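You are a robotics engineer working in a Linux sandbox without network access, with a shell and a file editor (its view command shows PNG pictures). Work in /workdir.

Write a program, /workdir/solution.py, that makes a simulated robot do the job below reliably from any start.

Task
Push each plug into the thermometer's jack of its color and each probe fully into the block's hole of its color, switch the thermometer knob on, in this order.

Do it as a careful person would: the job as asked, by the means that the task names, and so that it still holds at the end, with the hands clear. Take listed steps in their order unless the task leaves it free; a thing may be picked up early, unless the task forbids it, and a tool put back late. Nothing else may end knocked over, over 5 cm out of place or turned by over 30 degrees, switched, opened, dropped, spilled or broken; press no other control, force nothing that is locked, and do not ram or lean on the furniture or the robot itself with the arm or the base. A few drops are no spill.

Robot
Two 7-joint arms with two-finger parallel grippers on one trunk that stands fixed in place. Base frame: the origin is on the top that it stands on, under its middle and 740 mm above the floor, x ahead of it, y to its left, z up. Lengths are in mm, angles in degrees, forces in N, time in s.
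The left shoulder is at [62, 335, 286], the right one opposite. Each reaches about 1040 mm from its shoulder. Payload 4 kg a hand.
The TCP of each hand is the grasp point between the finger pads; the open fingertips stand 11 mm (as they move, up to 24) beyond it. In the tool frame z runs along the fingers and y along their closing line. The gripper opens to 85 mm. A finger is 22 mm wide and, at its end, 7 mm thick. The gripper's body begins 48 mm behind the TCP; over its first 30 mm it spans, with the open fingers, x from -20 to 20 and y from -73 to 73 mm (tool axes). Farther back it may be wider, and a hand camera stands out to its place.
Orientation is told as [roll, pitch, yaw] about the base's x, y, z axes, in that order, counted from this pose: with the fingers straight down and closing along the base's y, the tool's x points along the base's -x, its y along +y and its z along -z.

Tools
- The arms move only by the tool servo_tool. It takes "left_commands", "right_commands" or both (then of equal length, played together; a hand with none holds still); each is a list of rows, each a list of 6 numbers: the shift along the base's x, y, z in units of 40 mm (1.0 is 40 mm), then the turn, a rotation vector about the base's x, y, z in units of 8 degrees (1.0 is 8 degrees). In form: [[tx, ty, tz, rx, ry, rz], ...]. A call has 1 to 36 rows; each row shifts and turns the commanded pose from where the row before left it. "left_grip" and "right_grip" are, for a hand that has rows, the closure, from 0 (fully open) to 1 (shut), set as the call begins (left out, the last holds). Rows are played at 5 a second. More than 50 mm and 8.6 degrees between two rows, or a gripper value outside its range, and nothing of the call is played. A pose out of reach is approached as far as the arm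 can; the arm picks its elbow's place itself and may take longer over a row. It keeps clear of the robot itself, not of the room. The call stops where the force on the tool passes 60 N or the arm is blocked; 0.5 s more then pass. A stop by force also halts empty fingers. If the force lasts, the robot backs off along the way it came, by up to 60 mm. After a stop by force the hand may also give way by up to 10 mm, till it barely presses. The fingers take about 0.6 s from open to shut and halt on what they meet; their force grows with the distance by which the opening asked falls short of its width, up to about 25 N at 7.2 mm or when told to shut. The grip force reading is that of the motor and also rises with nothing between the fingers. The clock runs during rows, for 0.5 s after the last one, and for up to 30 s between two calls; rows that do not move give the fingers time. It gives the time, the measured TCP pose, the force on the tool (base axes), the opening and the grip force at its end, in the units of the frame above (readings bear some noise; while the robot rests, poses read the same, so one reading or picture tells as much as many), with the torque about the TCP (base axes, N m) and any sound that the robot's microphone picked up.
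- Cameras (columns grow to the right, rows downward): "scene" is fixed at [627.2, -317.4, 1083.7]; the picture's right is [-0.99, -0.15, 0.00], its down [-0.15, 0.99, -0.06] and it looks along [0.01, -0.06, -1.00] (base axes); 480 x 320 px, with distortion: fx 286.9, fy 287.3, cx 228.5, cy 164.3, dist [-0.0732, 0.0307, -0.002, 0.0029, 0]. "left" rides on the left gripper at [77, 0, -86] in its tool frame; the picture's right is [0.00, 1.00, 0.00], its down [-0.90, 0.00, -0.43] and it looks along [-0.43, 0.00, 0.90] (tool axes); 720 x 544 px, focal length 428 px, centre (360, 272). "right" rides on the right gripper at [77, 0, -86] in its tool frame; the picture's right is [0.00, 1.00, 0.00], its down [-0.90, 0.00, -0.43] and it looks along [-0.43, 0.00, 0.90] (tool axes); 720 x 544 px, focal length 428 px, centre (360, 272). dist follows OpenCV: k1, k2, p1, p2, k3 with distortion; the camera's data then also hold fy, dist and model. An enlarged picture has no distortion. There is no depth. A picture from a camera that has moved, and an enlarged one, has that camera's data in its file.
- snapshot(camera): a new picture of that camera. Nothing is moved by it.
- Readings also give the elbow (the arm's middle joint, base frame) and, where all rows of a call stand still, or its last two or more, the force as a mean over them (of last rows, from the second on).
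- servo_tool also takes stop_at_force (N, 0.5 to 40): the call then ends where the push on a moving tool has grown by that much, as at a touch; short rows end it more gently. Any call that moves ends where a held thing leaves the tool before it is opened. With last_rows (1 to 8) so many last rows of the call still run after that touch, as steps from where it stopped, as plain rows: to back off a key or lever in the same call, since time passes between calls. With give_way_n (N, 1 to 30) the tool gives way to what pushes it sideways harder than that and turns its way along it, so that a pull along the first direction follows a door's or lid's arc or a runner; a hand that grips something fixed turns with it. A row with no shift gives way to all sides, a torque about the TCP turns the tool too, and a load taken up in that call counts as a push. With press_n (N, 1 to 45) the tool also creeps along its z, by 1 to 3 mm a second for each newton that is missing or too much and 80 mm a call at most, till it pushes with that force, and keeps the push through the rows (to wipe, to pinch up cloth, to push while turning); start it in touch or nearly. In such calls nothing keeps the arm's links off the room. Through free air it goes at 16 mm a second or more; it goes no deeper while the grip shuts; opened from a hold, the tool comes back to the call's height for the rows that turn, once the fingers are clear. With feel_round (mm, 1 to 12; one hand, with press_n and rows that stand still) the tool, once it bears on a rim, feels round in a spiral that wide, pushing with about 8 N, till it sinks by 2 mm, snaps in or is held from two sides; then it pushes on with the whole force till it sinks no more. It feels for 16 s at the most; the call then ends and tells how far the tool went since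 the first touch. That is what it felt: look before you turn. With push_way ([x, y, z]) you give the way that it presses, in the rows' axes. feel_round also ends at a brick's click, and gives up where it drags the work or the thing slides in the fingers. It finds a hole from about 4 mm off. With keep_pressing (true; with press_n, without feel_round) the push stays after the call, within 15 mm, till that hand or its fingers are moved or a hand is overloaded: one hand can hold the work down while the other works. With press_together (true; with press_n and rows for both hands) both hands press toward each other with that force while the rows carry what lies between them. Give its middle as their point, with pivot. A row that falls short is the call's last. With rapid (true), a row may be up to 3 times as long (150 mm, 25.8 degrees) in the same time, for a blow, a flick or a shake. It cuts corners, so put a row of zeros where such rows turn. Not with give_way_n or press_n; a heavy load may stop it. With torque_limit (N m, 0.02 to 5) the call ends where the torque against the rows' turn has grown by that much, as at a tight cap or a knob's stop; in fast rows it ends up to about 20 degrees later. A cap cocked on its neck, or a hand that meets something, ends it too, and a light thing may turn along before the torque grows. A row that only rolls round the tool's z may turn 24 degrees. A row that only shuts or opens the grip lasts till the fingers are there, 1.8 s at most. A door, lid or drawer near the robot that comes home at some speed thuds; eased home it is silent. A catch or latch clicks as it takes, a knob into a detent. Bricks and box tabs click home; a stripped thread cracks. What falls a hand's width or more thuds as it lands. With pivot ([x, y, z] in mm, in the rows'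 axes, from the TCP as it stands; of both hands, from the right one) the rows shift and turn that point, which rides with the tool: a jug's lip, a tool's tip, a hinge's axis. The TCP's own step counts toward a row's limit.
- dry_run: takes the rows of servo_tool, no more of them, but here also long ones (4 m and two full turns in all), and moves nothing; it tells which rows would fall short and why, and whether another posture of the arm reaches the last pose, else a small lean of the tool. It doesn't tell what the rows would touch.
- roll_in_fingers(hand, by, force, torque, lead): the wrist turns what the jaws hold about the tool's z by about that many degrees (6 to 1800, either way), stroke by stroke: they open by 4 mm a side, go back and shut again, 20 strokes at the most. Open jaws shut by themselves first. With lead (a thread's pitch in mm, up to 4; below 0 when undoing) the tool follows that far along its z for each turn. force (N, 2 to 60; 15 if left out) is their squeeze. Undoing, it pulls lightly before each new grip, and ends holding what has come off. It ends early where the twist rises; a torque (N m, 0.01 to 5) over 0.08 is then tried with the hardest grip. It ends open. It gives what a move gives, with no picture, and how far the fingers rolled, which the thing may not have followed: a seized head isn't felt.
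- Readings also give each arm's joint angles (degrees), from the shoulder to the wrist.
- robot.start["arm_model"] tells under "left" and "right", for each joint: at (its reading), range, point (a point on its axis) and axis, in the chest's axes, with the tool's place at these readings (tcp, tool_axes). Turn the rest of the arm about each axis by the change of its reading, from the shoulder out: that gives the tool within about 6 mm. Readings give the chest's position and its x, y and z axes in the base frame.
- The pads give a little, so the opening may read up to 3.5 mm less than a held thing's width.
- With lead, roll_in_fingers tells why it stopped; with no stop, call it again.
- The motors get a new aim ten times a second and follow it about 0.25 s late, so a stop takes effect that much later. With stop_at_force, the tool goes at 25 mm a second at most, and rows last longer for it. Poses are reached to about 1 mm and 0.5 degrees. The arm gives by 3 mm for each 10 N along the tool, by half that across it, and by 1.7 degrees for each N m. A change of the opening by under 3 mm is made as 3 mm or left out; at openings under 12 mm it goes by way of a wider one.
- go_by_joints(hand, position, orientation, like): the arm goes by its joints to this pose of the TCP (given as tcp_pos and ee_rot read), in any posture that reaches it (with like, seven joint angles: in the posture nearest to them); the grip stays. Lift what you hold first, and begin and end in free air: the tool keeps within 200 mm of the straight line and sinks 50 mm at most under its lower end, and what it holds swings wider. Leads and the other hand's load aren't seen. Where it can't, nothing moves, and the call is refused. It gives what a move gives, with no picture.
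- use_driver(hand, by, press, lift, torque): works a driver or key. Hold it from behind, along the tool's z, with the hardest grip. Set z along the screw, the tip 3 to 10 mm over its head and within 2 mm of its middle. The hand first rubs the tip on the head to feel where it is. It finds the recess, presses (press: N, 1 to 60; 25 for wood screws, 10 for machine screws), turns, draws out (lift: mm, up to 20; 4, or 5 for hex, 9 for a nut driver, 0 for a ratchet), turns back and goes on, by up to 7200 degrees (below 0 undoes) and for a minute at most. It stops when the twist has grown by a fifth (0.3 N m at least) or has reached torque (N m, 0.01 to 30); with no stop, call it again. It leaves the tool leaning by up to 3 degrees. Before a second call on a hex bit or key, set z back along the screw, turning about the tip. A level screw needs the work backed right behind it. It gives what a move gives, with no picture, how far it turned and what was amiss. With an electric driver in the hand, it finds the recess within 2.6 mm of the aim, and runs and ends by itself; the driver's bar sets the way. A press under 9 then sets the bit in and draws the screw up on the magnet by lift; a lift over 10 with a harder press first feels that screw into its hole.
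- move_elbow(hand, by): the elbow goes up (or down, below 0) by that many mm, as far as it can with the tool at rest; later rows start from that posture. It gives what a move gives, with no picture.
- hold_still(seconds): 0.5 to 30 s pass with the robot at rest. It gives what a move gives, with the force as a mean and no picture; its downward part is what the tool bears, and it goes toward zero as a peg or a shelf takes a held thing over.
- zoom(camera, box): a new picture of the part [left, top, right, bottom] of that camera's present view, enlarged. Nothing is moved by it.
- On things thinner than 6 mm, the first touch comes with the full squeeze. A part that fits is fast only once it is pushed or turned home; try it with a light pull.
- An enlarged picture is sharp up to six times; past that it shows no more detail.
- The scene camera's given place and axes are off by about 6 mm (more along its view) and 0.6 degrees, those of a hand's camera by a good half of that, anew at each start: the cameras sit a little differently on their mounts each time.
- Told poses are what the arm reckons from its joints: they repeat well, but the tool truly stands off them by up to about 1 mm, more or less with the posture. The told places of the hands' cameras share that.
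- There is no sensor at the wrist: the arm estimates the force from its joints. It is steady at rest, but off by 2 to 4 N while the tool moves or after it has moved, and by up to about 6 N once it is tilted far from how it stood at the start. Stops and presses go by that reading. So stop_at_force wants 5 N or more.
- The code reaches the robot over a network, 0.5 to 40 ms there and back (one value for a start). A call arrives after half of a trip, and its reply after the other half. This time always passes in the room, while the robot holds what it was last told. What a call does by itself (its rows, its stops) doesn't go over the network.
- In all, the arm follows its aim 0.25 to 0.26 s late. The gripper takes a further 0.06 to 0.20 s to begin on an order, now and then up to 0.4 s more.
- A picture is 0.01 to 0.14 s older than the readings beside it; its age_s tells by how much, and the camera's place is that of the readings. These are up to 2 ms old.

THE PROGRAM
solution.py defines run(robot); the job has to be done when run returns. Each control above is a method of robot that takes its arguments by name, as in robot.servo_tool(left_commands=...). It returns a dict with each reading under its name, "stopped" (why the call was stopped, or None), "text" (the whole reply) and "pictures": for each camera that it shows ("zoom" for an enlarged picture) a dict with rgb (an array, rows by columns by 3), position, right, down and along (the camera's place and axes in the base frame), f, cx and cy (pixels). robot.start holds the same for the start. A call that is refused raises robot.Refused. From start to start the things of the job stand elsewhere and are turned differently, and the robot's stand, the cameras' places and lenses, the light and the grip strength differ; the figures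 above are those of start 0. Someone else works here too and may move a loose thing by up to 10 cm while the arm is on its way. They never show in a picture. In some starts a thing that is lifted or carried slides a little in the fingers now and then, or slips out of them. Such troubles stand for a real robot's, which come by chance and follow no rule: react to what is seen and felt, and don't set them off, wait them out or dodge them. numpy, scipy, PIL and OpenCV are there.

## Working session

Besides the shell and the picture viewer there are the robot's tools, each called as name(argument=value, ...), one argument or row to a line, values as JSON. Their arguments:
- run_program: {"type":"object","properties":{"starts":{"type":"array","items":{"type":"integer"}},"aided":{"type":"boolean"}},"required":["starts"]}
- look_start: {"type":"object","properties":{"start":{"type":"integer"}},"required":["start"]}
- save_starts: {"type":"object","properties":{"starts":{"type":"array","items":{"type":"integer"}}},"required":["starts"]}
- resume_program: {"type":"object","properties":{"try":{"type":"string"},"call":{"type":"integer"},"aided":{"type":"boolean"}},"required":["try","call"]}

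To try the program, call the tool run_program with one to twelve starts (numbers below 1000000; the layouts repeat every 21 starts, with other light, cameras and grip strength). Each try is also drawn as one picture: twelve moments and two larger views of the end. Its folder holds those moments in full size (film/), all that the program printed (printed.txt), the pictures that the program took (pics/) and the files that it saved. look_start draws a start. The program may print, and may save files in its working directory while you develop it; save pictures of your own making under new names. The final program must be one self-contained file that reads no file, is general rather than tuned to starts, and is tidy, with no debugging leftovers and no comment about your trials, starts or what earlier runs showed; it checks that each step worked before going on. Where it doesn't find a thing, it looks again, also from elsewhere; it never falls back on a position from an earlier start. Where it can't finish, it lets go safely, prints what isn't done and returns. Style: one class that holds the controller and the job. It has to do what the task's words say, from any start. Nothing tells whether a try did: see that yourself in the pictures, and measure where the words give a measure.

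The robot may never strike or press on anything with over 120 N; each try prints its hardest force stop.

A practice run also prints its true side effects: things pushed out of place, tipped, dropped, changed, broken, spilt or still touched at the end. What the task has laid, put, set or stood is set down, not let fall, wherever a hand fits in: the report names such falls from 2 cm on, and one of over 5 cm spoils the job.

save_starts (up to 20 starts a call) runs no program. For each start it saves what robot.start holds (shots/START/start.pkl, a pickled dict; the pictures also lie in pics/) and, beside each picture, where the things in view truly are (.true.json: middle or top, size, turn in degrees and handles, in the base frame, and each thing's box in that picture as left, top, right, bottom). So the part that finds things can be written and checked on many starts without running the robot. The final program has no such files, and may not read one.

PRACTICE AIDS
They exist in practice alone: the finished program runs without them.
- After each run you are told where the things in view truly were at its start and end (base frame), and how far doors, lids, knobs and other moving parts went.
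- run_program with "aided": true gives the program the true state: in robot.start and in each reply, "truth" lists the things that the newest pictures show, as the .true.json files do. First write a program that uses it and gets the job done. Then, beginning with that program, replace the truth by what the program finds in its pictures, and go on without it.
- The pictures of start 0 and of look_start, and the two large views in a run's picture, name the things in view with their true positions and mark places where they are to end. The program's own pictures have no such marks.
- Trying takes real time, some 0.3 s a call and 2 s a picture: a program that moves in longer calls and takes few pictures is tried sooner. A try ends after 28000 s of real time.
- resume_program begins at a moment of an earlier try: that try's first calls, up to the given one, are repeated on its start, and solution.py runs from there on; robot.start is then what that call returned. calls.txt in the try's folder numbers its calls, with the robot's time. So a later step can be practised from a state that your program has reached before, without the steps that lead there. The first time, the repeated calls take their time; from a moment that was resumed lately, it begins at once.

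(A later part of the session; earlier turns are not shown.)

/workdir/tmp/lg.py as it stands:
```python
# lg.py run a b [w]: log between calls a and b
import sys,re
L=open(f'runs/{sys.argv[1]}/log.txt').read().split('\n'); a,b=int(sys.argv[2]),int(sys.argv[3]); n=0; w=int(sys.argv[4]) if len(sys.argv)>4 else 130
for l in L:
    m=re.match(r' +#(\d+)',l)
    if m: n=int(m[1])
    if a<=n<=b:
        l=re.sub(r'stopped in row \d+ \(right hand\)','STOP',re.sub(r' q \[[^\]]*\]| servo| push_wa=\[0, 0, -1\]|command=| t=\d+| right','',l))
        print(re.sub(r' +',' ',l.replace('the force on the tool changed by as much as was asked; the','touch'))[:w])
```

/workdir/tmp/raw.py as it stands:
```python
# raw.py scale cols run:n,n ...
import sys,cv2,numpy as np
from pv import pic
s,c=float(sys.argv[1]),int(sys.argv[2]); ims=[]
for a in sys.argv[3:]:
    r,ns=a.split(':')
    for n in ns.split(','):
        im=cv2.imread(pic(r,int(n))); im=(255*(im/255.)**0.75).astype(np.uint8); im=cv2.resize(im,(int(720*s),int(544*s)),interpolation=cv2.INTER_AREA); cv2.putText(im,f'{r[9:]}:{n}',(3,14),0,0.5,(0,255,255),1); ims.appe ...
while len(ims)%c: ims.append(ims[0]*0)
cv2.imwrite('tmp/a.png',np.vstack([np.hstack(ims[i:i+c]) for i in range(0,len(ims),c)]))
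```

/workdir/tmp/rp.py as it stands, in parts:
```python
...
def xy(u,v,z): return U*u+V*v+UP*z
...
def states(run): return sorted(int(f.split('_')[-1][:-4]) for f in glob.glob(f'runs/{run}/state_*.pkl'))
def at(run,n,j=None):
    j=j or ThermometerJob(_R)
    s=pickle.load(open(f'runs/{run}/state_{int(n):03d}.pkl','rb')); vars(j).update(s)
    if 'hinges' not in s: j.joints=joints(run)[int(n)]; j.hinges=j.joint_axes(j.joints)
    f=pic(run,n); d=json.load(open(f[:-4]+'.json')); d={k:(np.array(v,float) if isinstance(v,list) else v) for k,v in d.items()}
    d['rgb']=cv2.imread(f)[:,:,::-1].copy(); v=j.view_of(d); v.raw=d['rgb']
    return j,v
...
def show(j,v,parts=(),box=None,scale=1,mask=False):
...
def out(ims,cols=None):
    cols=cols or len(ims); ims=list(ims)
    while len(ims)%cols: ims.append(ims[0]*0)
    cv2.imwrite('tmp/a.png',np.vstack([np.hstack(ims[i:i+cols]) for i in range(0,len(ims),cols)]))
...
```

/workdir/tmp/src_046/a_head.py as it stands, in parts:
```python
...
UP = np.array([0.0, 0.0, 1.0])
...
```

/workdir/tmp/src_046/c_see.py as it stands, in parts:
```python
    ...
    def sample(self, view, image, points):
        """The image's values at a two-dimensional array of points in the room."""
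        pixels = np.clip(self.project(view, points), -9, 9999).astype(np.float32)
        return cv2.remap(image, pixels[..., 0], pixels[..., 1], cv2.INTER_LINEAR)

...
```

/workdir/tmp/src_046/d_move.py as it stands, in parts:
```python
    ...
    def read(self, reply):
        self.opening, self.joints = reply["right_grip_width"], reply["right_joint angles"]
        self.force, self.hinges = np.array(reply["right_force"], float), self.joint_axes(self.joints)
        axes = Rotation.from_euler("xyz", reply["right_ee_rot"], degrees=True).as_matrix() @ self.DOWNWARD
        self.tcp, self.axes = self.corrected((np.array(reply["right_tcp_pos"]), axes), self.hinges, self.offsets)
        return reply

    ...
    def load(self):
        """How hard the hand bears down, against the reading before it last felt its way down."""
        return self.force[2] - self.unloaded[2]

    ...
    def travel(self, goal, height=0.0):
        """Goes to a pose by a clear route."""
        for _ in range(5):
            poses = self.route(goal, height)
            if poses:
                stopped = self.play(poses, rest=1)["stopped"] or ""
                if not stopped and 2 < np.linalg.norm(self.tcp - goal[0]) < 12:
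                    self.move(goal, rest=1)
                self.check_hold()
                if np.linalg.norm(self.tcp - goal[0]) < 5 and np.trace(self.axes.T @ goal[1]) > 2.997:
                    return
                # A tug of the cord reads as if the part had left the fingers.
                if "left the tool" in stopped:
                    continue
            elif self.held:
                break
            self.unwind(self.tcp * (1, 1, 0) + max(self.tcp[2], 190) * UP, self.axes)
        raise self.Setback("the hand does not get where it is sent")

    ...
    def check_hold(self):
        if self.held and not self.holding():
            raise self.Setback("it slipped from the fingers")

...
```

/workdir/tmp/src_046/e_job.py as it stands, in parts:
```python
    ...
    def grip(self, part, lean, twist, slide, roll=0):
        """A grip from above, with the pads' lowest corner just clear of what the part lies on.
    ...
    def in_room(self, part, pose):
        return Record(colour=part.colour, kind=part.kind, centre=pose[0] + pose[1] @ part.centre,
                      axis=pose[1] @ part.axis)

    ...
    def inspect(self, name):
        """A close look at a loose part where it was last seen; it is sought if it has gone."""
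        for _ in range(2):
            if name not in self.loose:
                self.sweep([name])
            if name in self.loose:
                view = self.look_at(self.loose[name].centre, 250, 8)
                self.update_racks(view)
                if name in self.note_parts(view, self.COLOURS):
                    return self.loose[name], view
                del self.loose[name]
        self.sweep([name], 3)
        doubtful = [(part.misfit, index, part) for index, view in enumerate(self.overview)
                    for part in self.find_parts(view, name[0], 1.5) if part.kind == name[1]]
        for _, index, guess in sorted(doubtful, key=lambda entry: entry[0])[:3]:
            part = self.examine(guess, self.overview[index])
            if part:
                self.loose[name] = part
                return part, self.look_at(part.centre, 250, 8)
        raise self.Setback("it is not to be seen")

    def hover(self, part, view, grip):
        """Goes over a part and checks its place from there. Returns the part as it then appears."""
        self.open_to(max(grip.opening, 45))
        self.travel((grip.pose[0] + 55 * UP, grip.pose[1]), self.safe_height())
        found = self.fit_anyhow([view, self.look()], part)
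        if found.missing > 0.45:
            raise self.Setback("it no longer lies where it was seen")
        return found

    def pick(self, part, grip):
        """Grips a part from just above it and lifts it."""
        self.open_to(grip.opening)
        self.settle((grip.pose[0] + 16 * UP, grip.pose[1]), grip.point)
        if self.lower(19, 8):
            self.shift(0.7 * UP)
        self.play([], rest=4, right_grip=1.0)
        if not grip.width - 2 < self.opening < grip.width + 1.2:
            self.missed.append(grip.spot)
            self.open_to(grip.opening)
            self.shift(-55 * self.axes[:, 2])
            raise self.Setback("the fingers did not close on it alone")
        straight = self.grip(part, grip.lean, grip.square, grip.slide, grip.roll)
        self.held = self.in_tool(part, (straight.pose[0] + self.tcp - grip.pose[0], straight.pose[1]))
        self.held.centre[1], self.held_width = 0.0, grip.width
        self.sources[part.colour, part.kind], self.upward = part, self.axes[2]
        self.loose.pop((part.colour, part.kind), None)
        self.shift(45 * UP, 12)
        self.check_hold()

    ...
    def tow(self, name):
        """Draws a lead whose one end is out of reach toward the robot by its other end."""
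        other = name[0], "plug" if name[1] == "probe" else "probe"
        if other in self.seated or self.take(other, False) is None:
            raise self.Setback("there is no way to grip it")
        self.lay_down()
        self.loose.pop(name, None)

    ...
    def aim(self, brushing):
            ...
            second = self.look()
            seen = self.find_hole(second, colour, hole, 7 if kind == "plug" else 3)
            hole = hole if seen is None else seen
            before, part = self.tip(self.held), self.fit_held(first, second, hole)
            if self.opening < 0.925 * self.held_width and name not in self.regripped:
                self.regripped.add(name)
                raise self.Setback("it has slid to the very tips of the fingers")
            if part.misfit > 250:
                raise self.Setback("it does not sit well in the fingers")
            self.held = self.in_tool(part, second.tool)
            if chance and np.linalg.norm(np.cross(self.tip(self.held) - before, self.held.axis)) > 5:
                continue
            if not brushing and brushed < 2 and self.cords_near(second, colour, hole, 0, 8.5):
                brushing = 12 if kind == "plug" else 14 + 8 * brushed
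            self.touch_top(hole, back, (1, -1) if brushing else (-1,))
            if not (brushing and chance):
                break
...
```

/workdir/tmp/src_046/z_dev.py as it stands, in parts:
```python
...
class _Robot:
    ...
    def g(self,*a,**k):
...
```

```bash
cd /workdir; export PYTHONPATH=$PYTHONPATH:tmp; cat > tmp/t102.py <<'E'
# per pick: foreign cord near the body in the inspect/hover views; foreign colour near the fingers afterwards
from rp import *
import os
res=[]
for run in sys.argv[2:]:
    L=open(f'runs/{run}/log.txt').read().split('\n'); last=[]; 
    for i,l in enumerate(L):
        m=re.match(r' +#(\d+) snap',l)
        if m: last.append(int(m[1]))
        m=re.match(r'> pick \(<(\w+) (\w+) c=\[(.*?)\] hd=(\S+) sl=(\S+?)[ >].*<grip (\S+) (\S+) (\S+) r(\S+)',l)
        if not m: continue
        c=np.array(m[3].split(),float); hd,sl=np.radians(float(m[4])-45),np.radians(float(m[5]))
        part=Record(colour=m[1],kind=m[2],centre=xy(*c),axis=np.array([np.cos(hd)*np.cos(sl),np.sin(hd)*np.cos(sl),np.sin(sl)]))
        nxt=next((k for k in L[i+1:i+14] if k.startswith(('> seat','> lay_down','!!'))),'?')[:8]
        after=[int(k[1]) for k in (re.match(r' +#(\d+) snap',k) for k in L[i+1:i+40]) if k][:2]
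        res.append(dict(run=run,part=part,grip=tuple(map(int,m.groups()[5:])),before=last[-2:],nxt=nxt,after=after))
for r in res:
    if r['nxt'].startswith('> seat') and len(r['after'])==2:
        try: (j,a),(_,b)=at(r['run'],r['after'][0]),at(r['run'],r['after'][1])
        except Exception as e: continue
        k=cv2.getStructuringElement(cv2.MORPH_ELLIPSE,(7,7))
        r['hook']=max((int(cv2.morphologyEx(np.uint8(np.minimum(a.masks[c],b.masks[c])>0.5),cv2.MORPH_OPEN,k)[200:440,290:430].sum()),c) for c in a.masks if c!=r['part'].colour)
pickle.dump(res,open(f'tmp/picks{sys.argv[1]}.pkl','wb'))
print(len(res),[(r['run'],r['after'][0],r['part'].colour,r['hook']) for r in res if r.get('hook',(0,))[0]>60])
E
R=($(ls runs | grep -E '^0(3[6-9]|40)_')); (python3 tmp/t102.py a ${R[@]:0:25} > tmp/o1.txt &  python3 tmp/t102.py b ${R[@]:25} > tmp/o2.txt; wait); cat tmp/o1.txt tmp/o2.txt
```

```text
443 [('036_start44', 166, 'yellow', (126, 'green')), ('036_start44', 526, 'yellow', (665, 'green')), ('036_start44', 658, 'blue', (937, 'green')), ('036_start47', 1352, 'blue', (74, 'purple')), ('036_start50', 543, 'yellow', (317, 'green')), ('036_start50', 1046, 'red', (121, 'yellow')), ('036_start50', 1182, 'blue', (319, 'purple')), ('036_start52', 150, 'yellow', (96, 'green')), ('036_start52', 571, 'yellow', (698, 'green')), ('036_start52', 707, 'blue', (993, 'purple')), ('036_start53', 500, 'yellow', (639, 'green')), ('036_start53', 631, 'blue', (800, 'purple')), ('036_start55', 286, 'blue', (182, 'purple')), ('036_start55', 490, 'yellow', (889, 'green')), ('036_start55', 640, 'blue', (964, 'green')), ('036_start56', 308, 'blue', (138, 'purple')), ('036_start56', 524, 'yellow', (811, 'green')), ('036_start56', 584, 'red', (91, 'yellow')), ('036_start56', 640, 'blue', (809, 'green')),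 ('036_start57', 137, 'yellow', (89, 'green')), ('036_start57', 269, 'blue', (64, 'purple')), ('036_start57', 523, 'yellow', (837, 'green')), ('036_start57', 855, 'blue', (911, 'green')), ('036_start59', 497, 'yellow', (209, 'green')), ('036_start59', 609, 'blue', (663, 'purple')), ('036_start60', 514, 'yellow', (811, 'green')), ('036_start60', 648, 'blue', (693, 'purple')), ('036_start62', 155, 'yellow', (216, 'green')), ('036_start62', 668, 'yellow', (652, 'green')), ('036_start62', 804, 'blue', (889, 'purple')), ('037_start63', 148, 'yellow', (68, 'green')), ('037_start63', 332, 'blue', (169, 'purple')), ('037_start63', 531, 'blue', (868, 'green')), ('037_start63', 588, 'yellow', (365, 'green')), ('037_start63', 689, 'red', (238, 'yellow')), ('037_start64', 144, 'yellow', (122, 'green')), ('037_start64', 333, 'blue', (287, 'purple')), ('037_start64', 527, 'blue', (953, 'purple')), ('037_start64', 594, 'yellow', (827, 'green')), ('037_start66', 151, 'yellow', (222, 'green')), ('037_start66', 592, 'blue', (1035, 'purple')), ('037_start67', 138, 'yellow', (281, 'green')), ('037_start67', 696, 'purple', (498, 'blue')), ('037_start67', 772, 'blue', (943, 'purple')), ('037_start67', 835, 'yellow', (96, 'green')), ('037_start67', 896, 'red', (774, 'yellow')), ('037_start68', 323, 'blue', (190, 'purple')), ('037_start68', 428, 'blue', (193, 'purple')), ('037_start69', 581, 'blue', (791, 'green')), ('037_start69', 871, 'blue', (744, 'purple')), ('037_start69', 970, 'red', (101, 'yellow')), ('037_start69', 1080, 'yellow', (774, 'red')), ('037_start70', 322, 'blue', (277, 'purple')), ('037_start70', 465, 'purple', (128, 'blue')), ('037_start70', 528, 'blue', (823, 'green')), ('037_start70', 606, 'yellow', (696, 'green')), ('037_start71', 157, 'yellow', (343, 'green')), ('037_start71',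 664, 'blue', (872, 'purple')), ('037_start71', 750, 'yellow', (97, 'green')), ('037_start71', 807, 'red', (938, 'yellow')), ('037_start72', 267, 'yellow', (85, 'green')), ('037_start72', 812, 'purple', (197, 'blue')), ('037_start72', 874, 'blue', (810, 'green')), ('037_start72', 937, 'yellow', (1025, 'green')), ('037_start75', 156, 'yellow', (137, 'green')), ('037_start75', 365, 'blue', (165, 'purple')), ('037_start75', 575, 'blue', (149, 'green')), ('037_start75', 642, 'yellow', (849, 'green')), ('037_start79', 179, 'yellow', (120, 'green')), ('037_start79', 347, 'blue', (1897, 'red')), ('037_start79', 665, 'purple', (234, 'blue')), ('037_start79', 1181, 'purple', (295, 'blue')), ('037_start82', 517, 'green', (256, 'yellow')), ('037_start82', 676, 'purple', (208, 'blue')), ('037_start82', 736, 'blue', (919, 'green')), ('037_start82', 966, 'blue', (569, 'green')), ('037_start82', 1028, 'yellow', (624, 'green')), ('038_start44', 217, 'yellow', (366, 'green')), ('038_start44', 387, 'blue', (85, 'purple'))]
282 [('038_start47', 192, 'yellow', (333, 'green')), ('038_start57', 172, 'yellow', (246, 'green')), ('038_start59', 166, 'yellow', (80, 'green')), ('038_start59', 369, 'blue', (356, 'purple')), ('038_start68', 181, 'yellow', (214, 'green')), ('038_start79', 179, 'yellow', (152, 'green')), ('038_start79', 249, 'yellow', (577, 'green')), ('038_start82', 178, 'yellow', (102, 'green')), ('040_start101', 578, 'blue', (793, 'green')), ('040_start101', 643, 'yellow', (137, 'green')), ('040_start101', 708, 'red', (808, 'yellow')), ('040_start103', 190, 'yellow', (73, 'purple')), ('040_start103', 469, 'green', (91, 'blue')), ('040_start103', 599, 'blue', (900, 'green')), ('040_start103', 651, 'yellow', (244, 'green')), ('040_start104', 158, 'yellow', (161, 'green')), ('040_start104',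 466, 'purple', (1006, 'red')), ('040_start104', 570, 'blue', (720, 'green')), ('040_start104', 620, 'yellow', (979, 'green')), ('040_start104', 699, 'red', (538, 'yellow')), ('040_start121', 637, 'purple', (221, 'blue')), ('040_start121', 696, 'blue', (498, 'green')), ('040_start86', 304, 'yellow', (219, 'green')), ('040_start86', 692, 'blue', (760, 'green')), ('040_start87', 478, 'purple', (856, 'red')), ('040_start87', 542, 'blue', (1063, 'purple')), ('040_start87', 604, 'yellow', (894, 'green')), ('040_start87', 682, 'red', (1149, 'purple')), ('040_start89', 521, 'purple', (182, 'blue')), ('040_start89', 589, 'blue', (875, 'green')), ('040_start89', 652, 'yellow', (687, 'green')), ('040_start89', 733, 'red', (904, 'yellow')), ('040_start93', 146, 'yellow', (103, 'green')), ('040_start93', 531, 'blue', (889, 'purple')), ('040_start93', 599, 'yellow', (801, 'green')), ('040_start93', 704, 'red', (815, 'yellow')), ('040_start96', 156, 'yellow', (224, 'green')), ('040_start96', 533, 'blue', (781, 'purple')), ('040_start96', 593, 'yellow', (317, 'green')), ('040_start98', 347, 'blue', (157, 'purple')), ('040_start98', 488, 'purple', (257, 'blue')), ('040_start98', 551, 'blue', (559, 'green')), ('040_start98', 603, 'yellow', (711, 'green')), ('040_start98', 664, 'red', (129, 'yellow')), ('040_start99', 188, 'yellow', (264, 'green')), ('040_start99', 502, 'purple', (162, 'blue')), ('040_start99', 564, 'blue', (672, 'purple')), ('040_start99', 629, 'yellow', (442, 'green'))]
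```

```bash
cd /workdir; export PYTHONPATH=$PYTHONPATH:tmp; cat > tmp/t103.py <<'E'
from rp import *
res=pickle.load(open(f'tmp/picks{sys.argv[1]}.pkl','rb'))
for r in res:
    if r.get('hook',(0,))[0]>40:
        S=states(r['run']); i=S.index(r['after'][0])
        j,a=at(r['run'],S[i])
        for n in S[i+1:i+5]:
            _,b=at(r['run'],n)
            if np.linalg.norm(a.origin-b.origin)>60: break
        k=cv2.getStructuringElement(cv2.MORPH_ELLIPSE,(7,7))
        r['hook']=max((int(cv2.morphologyEx(np.uint8(np.minimum(a.masks[c],b.masks[c])>0.5),cv2.MORPH_OPEN,k)[200:440,290:430].sum()),c) for c in a.masks if c!=r['part'].colour)
pickle.dump(res,open(f'tmp/picks{sys.argv[1]}2.pkl','wb'))
print(len(res),[(r['run'],r['before'],r['after'][0],r['part'].colour,r['part'].kind,r['hook']) for r in res if r.get('hook',(0,))[0]>30])
E
(python3 tmp/t103.py a > tmp/o1.txt &  python3 tmp/t103.py b > tmp/o2.txt; wait); cat tmp/o1.txt tmp/o2.txt
```

```text
443 [('036_start44', [156, 159], 166, 'yellow', 'plug', (126, 'green')), ('036_start44', [516, 519], 526, 'yellow', 'probe', (665, 'green')), ('036_start44', [644, 650], 658, 'blue', 'probe', (937, 'green')), ('036_start47', [305, 308], 316, 'green', 'plug', (33, 'purple')), ('036_start47', [1340, 1343], 1352, 'blue', 'plug', (74, 'purple')), ('036_start50', [532, 535], 543, 'yellow', 'plug', (317, 'green')), ('036_start50', [1035, 1038], 1046, 'red', 'plug', (121, 'yellow')), ('036_start50', [1172, 1175], 1182, 'blue', 'plug', (319, 'purple')), ('036_start52', [140, 143], 150, 'yellow', 'plug', (96, 'green')), ('036_start52', [560, 563], 571, 'yellow', 'probe', (698, 'green')), ('036_start55', [276, 279], 286, 'blue', 'plug', (182, 'purple')), ('036_start56', [140, 143], 150, 'yellow', 'plug', (35, 'green')), ('036_start56',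 [296, 299], 308, 'blue', 'plug', (138, 'purple')), ('036_start56', [573, 576], 584, 'red', 'probe', (91, 'yellow')), ('036_start56', [630, 633], 640, 'blue', 'probe', (809, 'green')), ('036_start57', [127, 130], 137, 'yellow', 'plug', (89, 'green')), ('036_start57', [259, 262], 269, 'blue', 'plug', (64, 'purple')), ('036_start59', [487, 490], 497, 'yellow', 'probe', (209, 'green')), ('036_start59', [598, 601], 609, 'blue', 'probe', (663, 'purple')), ('036_start60', [504, 507], 514, 'yellow', 'probe', (811, 'green')), ('036_start60', [637, 640], 648, 'blue', 'probe', (693, 'purple')), ('036_start61', [606, 609], 616, 'red', 'probe', (33, 'yellow')), ('036_start62', [144, 147], 155, 'yellow', 'plug', (216, 'green')), ('036_start62', [658, 661], 668, 'yellow', 'probe', (652, 'green')), ('037_start63', [138, 141], 148, 'yellow', 'plug', (68, 'green')), ('037_start63', [322, 325], 332, 'blue', 'plug', (169, 'purple')), ('037_start63', [577, 580], 588, 'yellow', 'probe', (365, 'green')), ('037_start63', [679, 682], 689, 'red', 'probe', (238, 'yellow')), ('037_start64', [133, 136], 144, 'yellow', 'plug', (122, 'green')), ('037_start64', [322, 325], 333, 'blue', 'plug', (287, 'purple')), ('037_start64', [517, 520], 527, 'blue', 'probe', (374, 'purple')), ('037_start66', [141, 144], 151, 'yellow', 'plug', (222, 'green')), ('037_start67', [128, 131], 138, 'yellow', 'plug', (281, 'green')), ('037_start67', [686, 689], 696, 'purple', 'probe', (498, 'blue')), ('037_start67', [824, 827], 835, 'yellow', 'probe', (96, 'green')), ('037_start68', [313, 316], 323, 'blue', 'plug', (615, 'purple')), ('037_start68', [418, 421], 428, 'blue', 'plug', (193, 'purple')), ('037_start69', [960, 963], 970, 'red', 'probe', (101, 'yellow')), ('037_start70', [312, 315], 322, 'blue', 'plug', (277, 'purple')),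 ('037_start70', [455, 458], 465, 'purple', 'probe', (128, 'blue')), ('037_start70', [595, 598], 606, 'yellow', 'probe', (696, 'green')), ('037_start71', [145, 148], 157, 'yellow', 'plug', (343, 'green')), ('037_start71', [739, 742], 750, 'yellow', 'probe', (97, 'green')), ('037_start72', [257, 260], 267, 'yellow', 'plug', (85, 'green')), ('037_start72', [802, 805], 812, 'purple', 'probe', (197, 'blue')), ('037_start75', [146, 149], 156, 'yellow', 'plug', (137, 'green')), ('037_start75', [354, 357], 365, 'blue', 'plug', (165, 'purple')), ('037_start75', [565, 568], 575, 'blue', 'probe', (149, 'green')), ('037_start75', [632, 635], 642, 'yellow', 'probe', (849, 'green')), ('037_start79', [169, 172], 179, 'yellow', 'plug', (120, 'green')), ('037_start79', [337, 340], 347, 'blue', 'plug', (1223, 'red')), ('037_start79', [655, 658], 665, 'purple', 'probe', (234, 'blue')), ('037_start79', [925, 928], 935, 'purple', 'probe', (54, 'blue')), ('037_start82', [507, 510], 517, 'green', 'probe', (256, 'yellow')), ('037_start82', [665, 668], 676, 'purple', 'probe', (208, 'blue')), ('038_start44', [207, 210], 217, 'yellow', 'plug', (366, 'green')), ('038_start44', [377, 380], 387, 'blue', 'plug', (85, 'purple'))]
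282 [('038_start47', [181, 184], 192, 'yellow', 'plug', (333, 'green')), ('038_start57', [161, 164], 172, 'yellow', 'plug', (246, 'green')), ('038_start57', [346, 349], 356, 'blue', 'plug', (48, 'purple')), ('038_start59', [155, 158], 166, 'yellow', 'plug', (80, 'green')), ('038_start59', [359, 362], 369, 'blue', 'plug', (356, 'purple')), ('038_start68', [171, 174], 181, 'yellow', 'plug', (214, 'green')), ('038_start79', [169, 172], 179, 'yellow', 'plug', (152, 'green')), ('038_start79', [239, 242], 249, 'yellow', 'plug', (577, 'green')), ('038_start82', [167, 170], 178, 'yellow', 'plug', (102, 'green')), ('040_start100', [183, 186], 193, 'yellow', 'plug', (45, 'purple')), ('040_start101', [200, 203], 211, 'yellow', 'plug', (53, 'green')), ('040_start101', [633, 636], 643, 'yellow', 'probe', (137, 'green')), ('040_start101', [697, 700], 708, 'red', 'probe', (808, 'yellow')), ('040_start103', [180, 183], 190, 'yellow', 'plug', (73, 'purple')), ('040_start103', [457, 460], 469, 'green', 'probe', (91, 'blue')), ('040_start103', [641, 644], 651, 'yellow', 'probe', (244, 'green')), ('040_start103', [703, 706], 713, 'red', 'probe', (42, 'yellow')), ('040_start104', [147, 150], 158, 'yellow', 'plug', (161, 'green')), ('040_start104', [456, 459], 466, 'purple', 'probe', (1006, 'red')), ('040_start121', [187, 190], 198, 'yellow', 'plug', (47, 'green')), ('040_start121', [627, 630], 637, 'purple', 'probe', (221, 'blue')), ('040_start86', [293, 296], 304, 'yellow', 'plug', (219, 'green')), ('040_start86', [682, 685], 692, 'blue', 'probe', (48, 'purple')), ('040_start86', [795, 798], 805, 'red', 'probe', (45, 'yellow')), ('040_start87', [340, 343], 350, 'blue', 'plug', (36, 'purple')), ('040_start87', [468, 471], 478, 'purple', 'probe', (856, 'red')), ('040_start87', [671, 674], 682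, 'red', 'probe', (933, 'purple')), ('040_start89', [169, 172], 180, 'yellow', 'plug', (33, 'green')), ('040_start89', [509, 512], 521, 'purple', 'probe', (182, 'blue')), ('040_start89', [640, 643], 652, 'yellow', 'probe', (687, 'green')), ('040_start93', [136, 139], 146, 'yellow', 'plug', (103, 'green')), ('040_start93', [693, 696], 704, 'red', 'probe', (815, 'yellow')), ('040_start96', [146, 149], 156, 'yellow', 'plug', (224, 'green')), ('040_start96', [583, 586], 593, 'yellow', 'probe', (317, 'green')), ('040_start98', [162, 165], 172, 'yellow', 'plug', (56, 'green')), ('040_start98', [337, 340], 347, 'blue', 'plug', (157, 'purple')), ('040_start98', [477, 480], 488, 'purple', 'probe', (257, 'blue')), ('040_start98', [592, 595], 603, 'yellow', 'probe', (711, 'green')), ('040_start98', [653, 656], 664, 'red', 'probe', (129, 'yellow')), ('040_start99', [178, 181], 188, 'yellow', 'plug', (264, 'green')), ('040_start99', [492, 495], 502, 'purple', 'probe', (162, 'blue')), ('040_start99', [553, 556], 564, 'blue', 'probe', (672, 'purple')), ('040_start99', [617, 620], 629, 'yellow', 'probe', (442, 'green'))]
```

```bash
cd /workdir; export PYTHONPATH=$PYTHONPATH:tmp; cat > tmp/t104.py <<'E'
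from rp import *
ims=[]
for a in sys.argv[1:]:
    run,n=a.split(':'); j,v=at(run,int(n))
    for m in (False,True):
        im=show(j,v,box=(240,170,480,470),mask=m); cv2.putText(im,a[4:],(3,12),0,0.45,(0,255,255),1); ims.append(im)
out(ims,6)
E
python3 tmp/t104.py 036_start44:526 036_start44:658 040_start101:708 040_start104:466 037_start79:347 037_start67:696 040_start99:188 037_start68:323 040_start87:478
```

```text
(no output)
```

View /workdir/tmp/a.png

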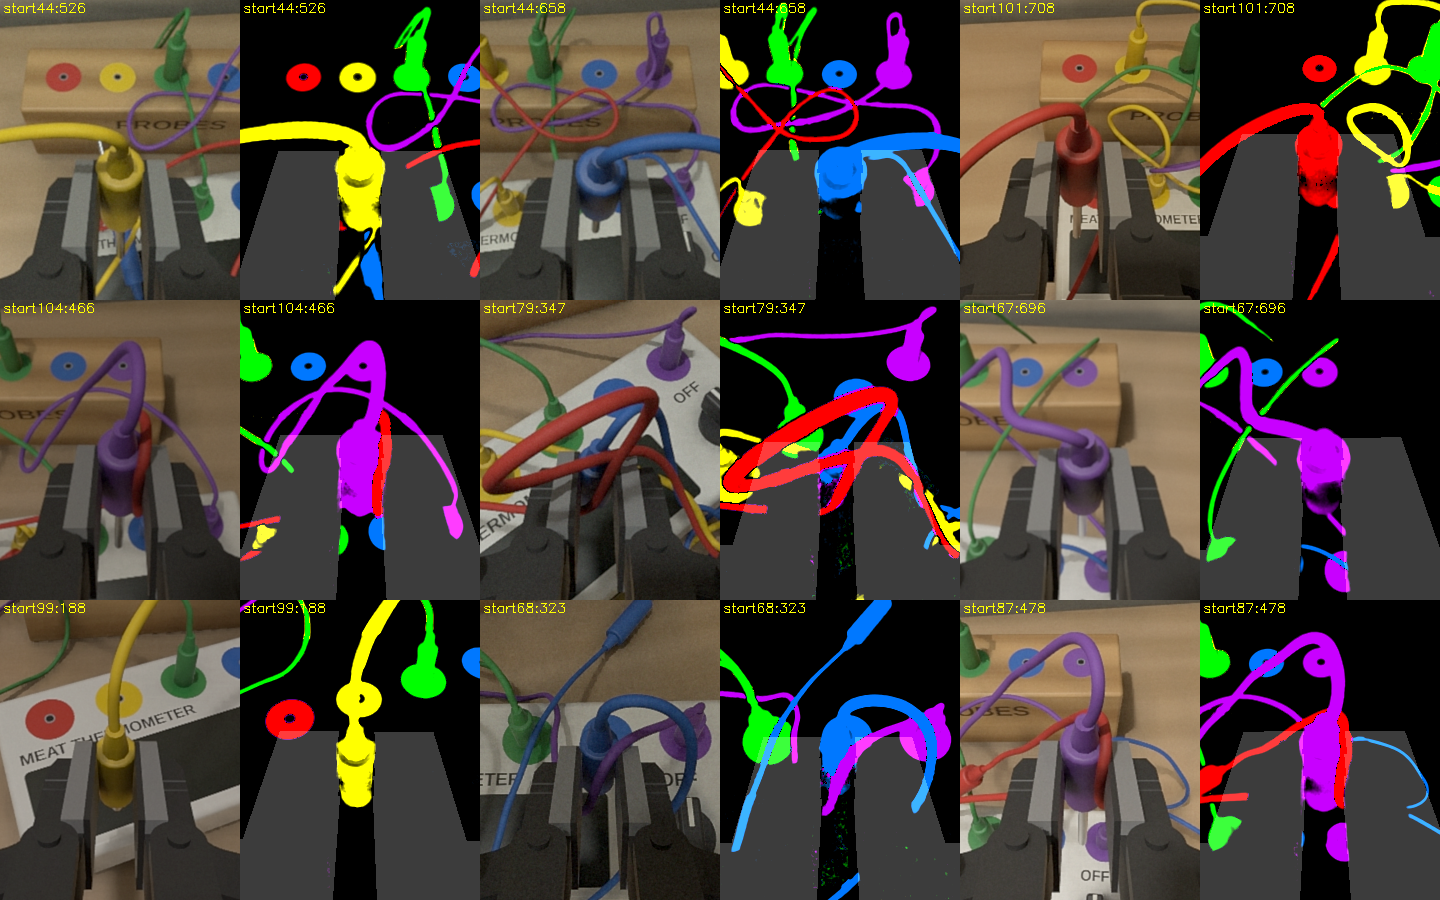

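```bash
cd /workdir; export PYTHONPATH=$PYTHONPATH:tmp; cat > tmp/t105.py <<'E'
from rp import *
res=pickle.load(open(f'tmp/picks{sys.argv[1]}.pkl','rb'))
def caught(j,v):
    part=j.in_room(j.held,v.tool); size=j.PARTS[part.kind]
    along=np.arange(3-size.half,size.half-2,0.5)[:,None,None]*part.axis
    body=part.centre+along+np.arange(-size.radius,size.radius+.1,0.5)[None,:,None]*v.tool[1][:,1]
    y=np.arange(0.5,5.1,0.5)+j.opening/2; y=np.r_[-y,y]
    f=np.stack(np.broadcast_arrays(8.,y[None],np.arange(-5,20,0.5)[:,None]),-1)
    f=v.tool[0]+f@v.tool[1].T
    o=[]
    for c,m in v.masks.items():
        if c!=part.colour:
            m=cv2.morphologyEx(m,cv2.MORPH_OPEN,np.ones((4,4)))
            o.append((int((j.sample(v,m,body)>0.5).sum()/4),int((j.sample(v,m,f)>0.5).sum()/4),c))
    return max(o,key=lambda t:t[0]+t[1])
for r in res:
    try: j,v=at(r['run'],r['before'][0])
    except Exception: continue
    part=r['part']; g=j.grip(part,*r['grip']); closing=g.pose[1][:,1]
    ground=g.spot+np.arange(-g.opening/2-2,g.opening/2+2,0.5)[:,None,None]*closing+np.arange(-12,12,0.5)[None,:,None]*np.cross(closing,UP)
    r['pre']=max((int((j.sample(v,cv2.morphologyEx(m,cv2.MORPH_OPEN,np.ones((3,3))),ground)>0.5).sum()/4),c) for c,m in v.masks.items() if c!=part.colour)
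    if r['nxt'].startswith('> seat') and r['after']:
        j,v=at(r['run'],r['after'][0])
        if j.held: r['post']=caught(j,v)
pickle.dump(res,open(f'tmp/picks{sys.argv[1]}3.pkl','wb'))
E
(python3 tmp/t105.py a &  python3 tmp/t105.py b; wait); python3 - <<'E'
import pickle
R=sum((pickle.load(open(f'tmp/picks{k}3.pkl','rb')) for k in 'ab'),[])
print(len(R),sum('post' in r for r in R))
for r in R:
    p=r.get('post'); 
    if r.get('pre',(0,))[0]>8 or p and p[0]+p[1]>3: print(r['run'][:3]+r['run'][9:],r['before'][0],r['part'].colour[:3],r['part'].kind[:3],*r['grip'][:3],r['nxt'][2:5],'pre',*r['pre'],'| post',*(p or '-'))
E
```

```text
Traceback (most recent call last):
  File "/workdir/tmp/t105.py", line 20, in <module>
    ground=g.spot+np.arange(-g.opening/2-2,g.opening/2+2,0.5)[:,None,None]*closing+np.arange(-12,12,0.5)[None,:,None]*np.cross(closing,UP)
                  ~~~~~~~~~^^^^^^^^^^^^^^^^^^^^^^^^^^^^^^^^^^
numpy._core._exceptions._ArrayMemoryError: Unable to allocate 7.71 EiB for an array with shape (1110524276017285120,) and data type float64
Traceback (most recent call last):
  File "<stdin>", line 2, in <module>
  File "<stdin>", line 2, in <genexpr>
FileNotFoundError: [Errno 2] No such file or directory: 'tmp/picksa3.pkl'
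```

```bash
cd /workdir; export PYTHONPATH=$PYTHONPATH:tmp; sed -i "s/^    ground=g.spot/    if g.opening>80: continue\n    ground=g.spot/" tmp/t105.py; python3 tmp/t105.py a; python3 - <<'E'
import pickle
R=sum((pickle.load(open(f'tmp/picks{k}3.pkl','rb')) for k in 'ab'),[])
print(len(R),sum('post' in r for r in R))
for r in R:
    p=r.get('post'); 
    if r.get('pre',(0,))[0]>8 or p and p[0]+p[1]>3: print(r['run'][:3]+r['run'][9:],r['before'][0],r['part'].colour[:3],r['part'].kind[:3],*r['grip'][:3],r['nxt'][2:5],'pre',*r['pre'],'| post',*(p or '-'))
E
```

```text
725 391
03644 573 red pro 33 0 7 sea pre 32 blue | post 0 0 yellow
03647 305 gre plu 23 10 6 sea pre 0 yellow | post 19 0 yellow
03647 440 gre plu 33 0 6 sea pre 0 yellow | post 6 0 yellow
03647 1399 blu plu 33 0 3 sea pre 27 red | post 0 0 red
03650 337 gre plu 33 0 6 sea pre 0 yellow | post 11 0 yellow
03652 622 red pro 23 0 7 sea pre 32 blue | post 0 0 yellow
03656 214 red plu -45 -15 0 lay pre 59 blue | post -
03657 372 yel pro 0 0 -62 lay pre 10 blue | post -
03766 668 red pro 28 -20 -7  pi pre 153 yellow | post -
03766 688 red pro 33 0 -7  pi pre 14 yellow | post -
03767 444 pur pro 33 -10 -7 sea pre 26 red | post 0 0 red
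03768 313 blu plu 38 10 6 sea pre 40 purple | post 107 0 purple
03768 418 blu plu 33 0 6 sea pre 0 yellow | post 49 31 purple
03769 487 pur pro -20 0 9 lay pre 18 red | post -
03775 632 yel pro 33 0 12 sea pre 19 red | post 0 0 red
03779 237 red plu 33 20 6 sea pre 45 blue | post 0 0 yellow
03779 309 yel pro 20 0 9  pi pre 48 blue | post -
03779 337 blu plu 33 -20 6 sea pre 106 red | post 146 41 red
03779 437 blu plu 28 20 3 sea pre 58 red | post 0 0 red
03879 219 yel plu 0 0 54 lay pre 19 blue | post -
03879 239 yel plu 33 0 3 sea pre 38 red | post 99 0 green
03879 300 red plu 33 -10 6  pi pre 87 blue | post -
040100 352 red pro -20 180 0  pi pre 39 blue | post -
040101 111 gre plu 23 -20 3 sea pre 0 yellow | post 12 0 yellow
040101 633 yel pro 33 0 7 sea pre 24 red | post 0 0 red
040103 270 red plu 33 0 6 sea pre 0 yellow | post 13 0 purple
040103 521 pur pro 33 20 -7 sea pre 29 red | post 0 0 red
040104 456 pur pro 33 20 7 sea pre 121 red | post 99 8 red
040104 666 red pro 23 -20 -7 sea pre 76 yellow | post -
040121 345 red pro 0 0 0 lay pre 56 yellow | post -
04086 181 gre plu 28 0 3 sea pre 0 yellow | post 7 0 yellow
04086 570 gre pro 33 0 7 sea pre 0 yellow | post 12 0 yellow
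04086 682 blu pro 33 0 7 sea pre 0 yellow | post 4 0 purple
04087 468 pur pro 33 0 7 sea pre 70 red | post 106 5 red
04087 671 red pro 23 0 12 sea pre 96 purple | post 120 7 purple
04089 509 pur pro 33 0 -7 sea pre 29 red | post 0 0 red
04098 212 red plu -45 -15 0 lay pre 65 blue | post -
04099 290 red pro 0 0 9 lay pre 47 yellow | post -
```

```bash
cd /workdir; export PYTHONPATH=$PYTHONPATH:tmp; python3 tmp/lg.py 040_start101 745 780 120 | grep -v "grip=" | head -70; ls runs/040_start101/state_*.pkl | sed 's/.*state_//;s/.pkl//' | awk '$1>=740 && $1<=790' | tr '\n' ' '; grep -h "< choose_grip <grip [23][38] " runs/040*/log.txt | sed 's/.*cost //;s/>//' | sort -n | awk '{a[NR]=$1} END{print NR,a[int(NR/2)],a[int(NR*.8)],a[int(NR*.9)],a[int(NR*.95)],a[NR]}'
```

```text
 #745 6 stop_at=6 [616. 288.1 133.6] F [-1.1 -2.2 2.7] w 10.4 STOP: touch 
 #746 12 press_n=8.6 [615.7 288.1 133.2] F [-1. -2.6 7.9] w 10.8 
 #747 6 press_n=2.6 [615.9 288.1 133.6] F [-1. -2.1 4. ] w 10.4 
 #749 1 [616.2 287.9 143.9] F [-0.6 -3.5 -1.1] w 27.6 
 #750 3 [619.8 243. 151.4] F [-1.1 -2.2 -0.6] w 27.6 
< push_on_end -0.16
> check_row (probe)
> go_home ()
 #752 14 [684.8 190.8 325. ] F [-1.3 -2.4 -0.4] w 84.8 
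 #753 11 [699.8 176.2 162.3] F [-0.6 -3.1 0.7] w 84.8 
 #754 snapshot
< standing_out -1.00
< standing_out 0.50
< standing_out 7.00
< standing_out -2.00
< standing_out 1.50
> install ((green,probe))
> push_on_end ((green,probe),20)
 #756 7 [706.5 234.9 155.6] F [-0.8 -2.8 1.5] w 27.2 
 #757 snapshot
< standing_out 8.50
 #759 14 [699.5 245.9 216.9] F [-0.7 -2.4 -0.4] w 85.2 
 #760 snapshot
< find_hole None
 #762 13 [704.7 234.5 155.5] F [-1.2 -3.3 0.9] w 26.8 
 #763 snapshot
< standing_out 8.50
 #765 3 [700.4 279.5 147.6] F [-1.6 -5.4 -0.6] w 10.8 
 #766 2 [700.5 280.4 148. ] F [-1.1 -6.2 -1.4] w 10.4 
 #767 9 stop_at=6 [700.7 281.6 140.8] F [-1.5 -3.7 0. ] w 10.8 STOP: touch 
 #768 12 press_n=18.6 [700.5 281.4 132.7] F [ 0. -5.8 14.9] w 10.8 
 #769 6 press_n=1.6 [700.2 280.7 133.5] F [ 0. -2.3 5.2] w 10.8 
 #771 1 [700.1 280.8 143.4] F [-1. -2.5 -1. ] w 26.8 
 #772 3 [704. 236.7 150.6] F [-0.4 0.1 -2.5] w 26.4 
< push_on_end 0.58
> push_on_end ((green,probe),9)
 #774 4 [705.4 235.7 155.6] F [-0.6 -2.3 -2.4] w 26.4 
 #775 snapshot
< standing_out None
 #777 14 [699.2 246.1 215.8] F [-1.1 -1. -0.1] w 85.2 
 #778 snapshot
< find_hole [695.4 298.1 80. ]
!! push_on_end it did not stay in its socket
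> install ((green,probe))
> clear_socket ((green,probe))
 #780 4 [699.4 246.1 215.8] F [-1.8 -1.6 1. ] w 85.2 
741 754 757 760 763 775 778 781 117 0 7 15 24 80
```

```bash
cd /workdir; export PYTHONPATH=$PYTHONPATH:tmp; python3 tmp/raw.py 0.6 3 040_start101:754,757,760,775,778,781
```

```text
(no output)
```

View /workdir/tmp/a.png

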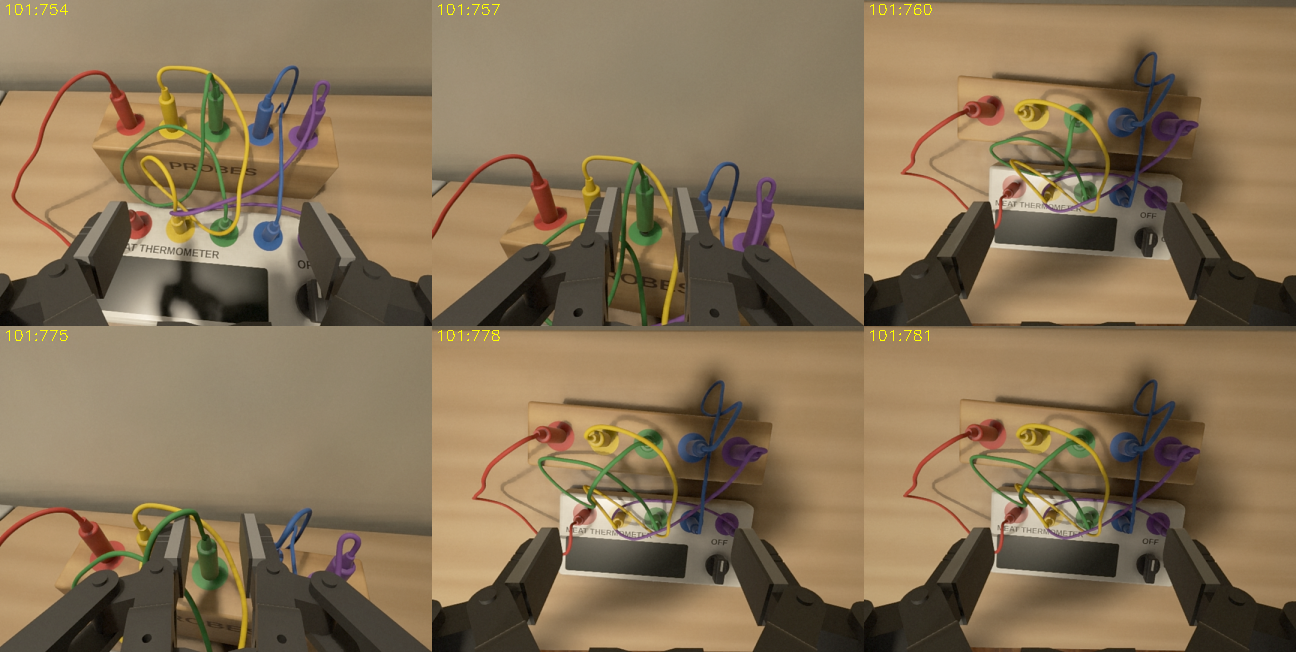

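```bash
cd /workdir; for r in runs/03[2-9]_* runs/040_*; do n=$(grep -c '^!!' $r/log.txt); [ $n -gt 0 ] && echo "${r#runs/}: $(grep '^!!' $r/log.txt | sed 's/^!! [a-z_]* //;s/the fingers did not close on it alone/MISSED/;s/it slipped from the fingers/SLIP/;s/it is not to be seen/UNSEEN/;s/there is no way to grip it/NOGRIP/;s/it does not sit well in the fingers/SITS/;s/it no longer lies where it was seen/MOVED/;s/the hand does not get where it is sent/TRAVEL/' | cut -c1-22 | uniq -c | awk '{$1=($1>1?$1"x":""); printf "%s,", $0}' | cut -c1-150) => $(tail -n 2 $r/printed.txt | head -1 | cut -c1-12)"; done
```

```text
032_start0: 6x TRAVEL, => ENDED Setbac
032_start1:  MISSED, => The blue plu
032_start2: 2x UNSEEN,4x it does not come to li, => ENDED Setbac
032_start3: 2x TRAVEL, it did not stay in its, UNSEEN,2x TRAVEL,2x UNSEEN,2x TRAVEL,2x UNSEEN, => ENDED Setbac
032_start4: 2x TRAVEL, it does not go home, UNSEEN, => The yellow p
032_start5: 6x TRAVEL, => ENDED Setbac
032_start7: 2x TRAVEL,4x UNSEEN, => ENDED Setbac
032_start8: 2x TRAVEL,2x NOGRIP,2x TRAVEL,2x NOGRIP,2x TRAVEL,2x NOGRIP, => ENDED Setbac
032_start9: 6x TRAVEL, => ENDED Setbac
036_start47:  it does not go home, SLIP,3x it does not go home, the hand cannot come t, TRAVEL,4x UNSEEN, => Not done: th
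036_start50:  it does not go home, SLIP, UNSEEN, it does not go home, TRAVEL,2x it does not go home, TRAVEL,4x MOVED, => Not done: th
036_start52: 2x TRAVEL, => Not done: th
036_start56: 2x MISSED, => All plugs an
036_start57:  SLIP, NOGRIP,4x MOVED, => Not done: th
036_start61: 2x MISSED,6x UNSEEN, => Not done: th
036_start62: 2x TRAVEL, SLIP, NOGRIP, MOVED, UNSEEN, MOVED, NOGRIP, => Not done: th
037_start66:  it does not come to li,5x MISSED, => All plugs an
037_start67:  SLIP, => All plugs an
037_start68:  its tip does not meet, TRAVEL, the hand cannot come t, there is no free spot,4x it does not come to li, => Not done: th
037_start69: 2x MISSED, it does not go into it,2x SLIP, MISSED, SLIP, => All plugs an
037_start75: 5x its tip does not meet, it lies otherwise than, => Not done: th
037_start79:  MISSED, its tip does not meet, there is no free spot,14x UNSEEN, => Not done: th
038_start59:  MISSED, => ENDED KeyErr
038_start79:  its tip does not meet, there is no free spot, SLIP, MISSED,4x it cannot be gripped i, => Not done: th
038_start82:  SLIP, it did not stay in its, MISSED, => ENDED KeyErr
040_start100:  MISSED,5x UNSEEN, => Not done: th
040_start101:  it did not stay in its,2x MOVED,3x NOGRIP, not every probe could, => Not done: th
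040_start104:  SLIP, => All plugs an
040_start121: 8x UNSEEN, => Not done: th
040_start86:  it did not stay in its, => All plugs an
040_start87:  the hand cannot come t, there is no free spot,5x NOGRIP, => Not done: th
040_start93:  MISSED, => All plugs an
```

```bash
cd /workdir; export PYTHONPATH=$PYTHONPATH:tmp; cat tmp/ov.py | head -30; python3 tmp/ov.py 0.75 3 END 036_start57 036_start61 036_start62 037_start79 037_start68 037_start75 038_start79 040_start87 040_start100
```

```text
# ov.py scale cols pattern run...: rectified first picture after each log line matching pattern ('END' = last picture)
from rp import *
box=[a for a in sys.argv if a.startswith('box=')]; sys.argv=[a for a in sys.argv if a not in box]
u0,u1,w0,w1,z=map(int,box[0][4:].split(',')) if box else (-330,300,-200,170,0)
scale,cols,pat=float(sys.argv[1]),int(sys.argv[2]),sys.argv[3]; ims=[]
for run in sys.argv[4:]:
  L=open(f'runs/{run}/log.txt').read().split('\n')
  k=max(i for i,l in enumerate(L) if 'snapshot' in l); L.insert(k,'END')
  for i,l in enumerate(L):
    if re.match(pat,l):
        n=next(int(re.match(r' +#(\d+)',k)[1]) for k in L[i:] if 'snapshot' in k)
        j,v=at(run,n); c=j.racks['plug'].centre+z*UP
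        u,w=np.meshgrid(np.arange(u0,u1,1/scale),np.arange(w1,w0,-1/scale))
        g=c+u[...,None]*U+w[...,None]*V
        im=cv2.convertScaleAbs(j.sample(v,v.raw,g)[:,:,::-1].copy(),alpha=1.35); cv2.putText(im,f'{run[9:]}:{n} '+re.sub(r'\W+',' ',l),(3,12),0,0.45,(0,255,255),1); ims.append(im)
out(ims,cols)
```

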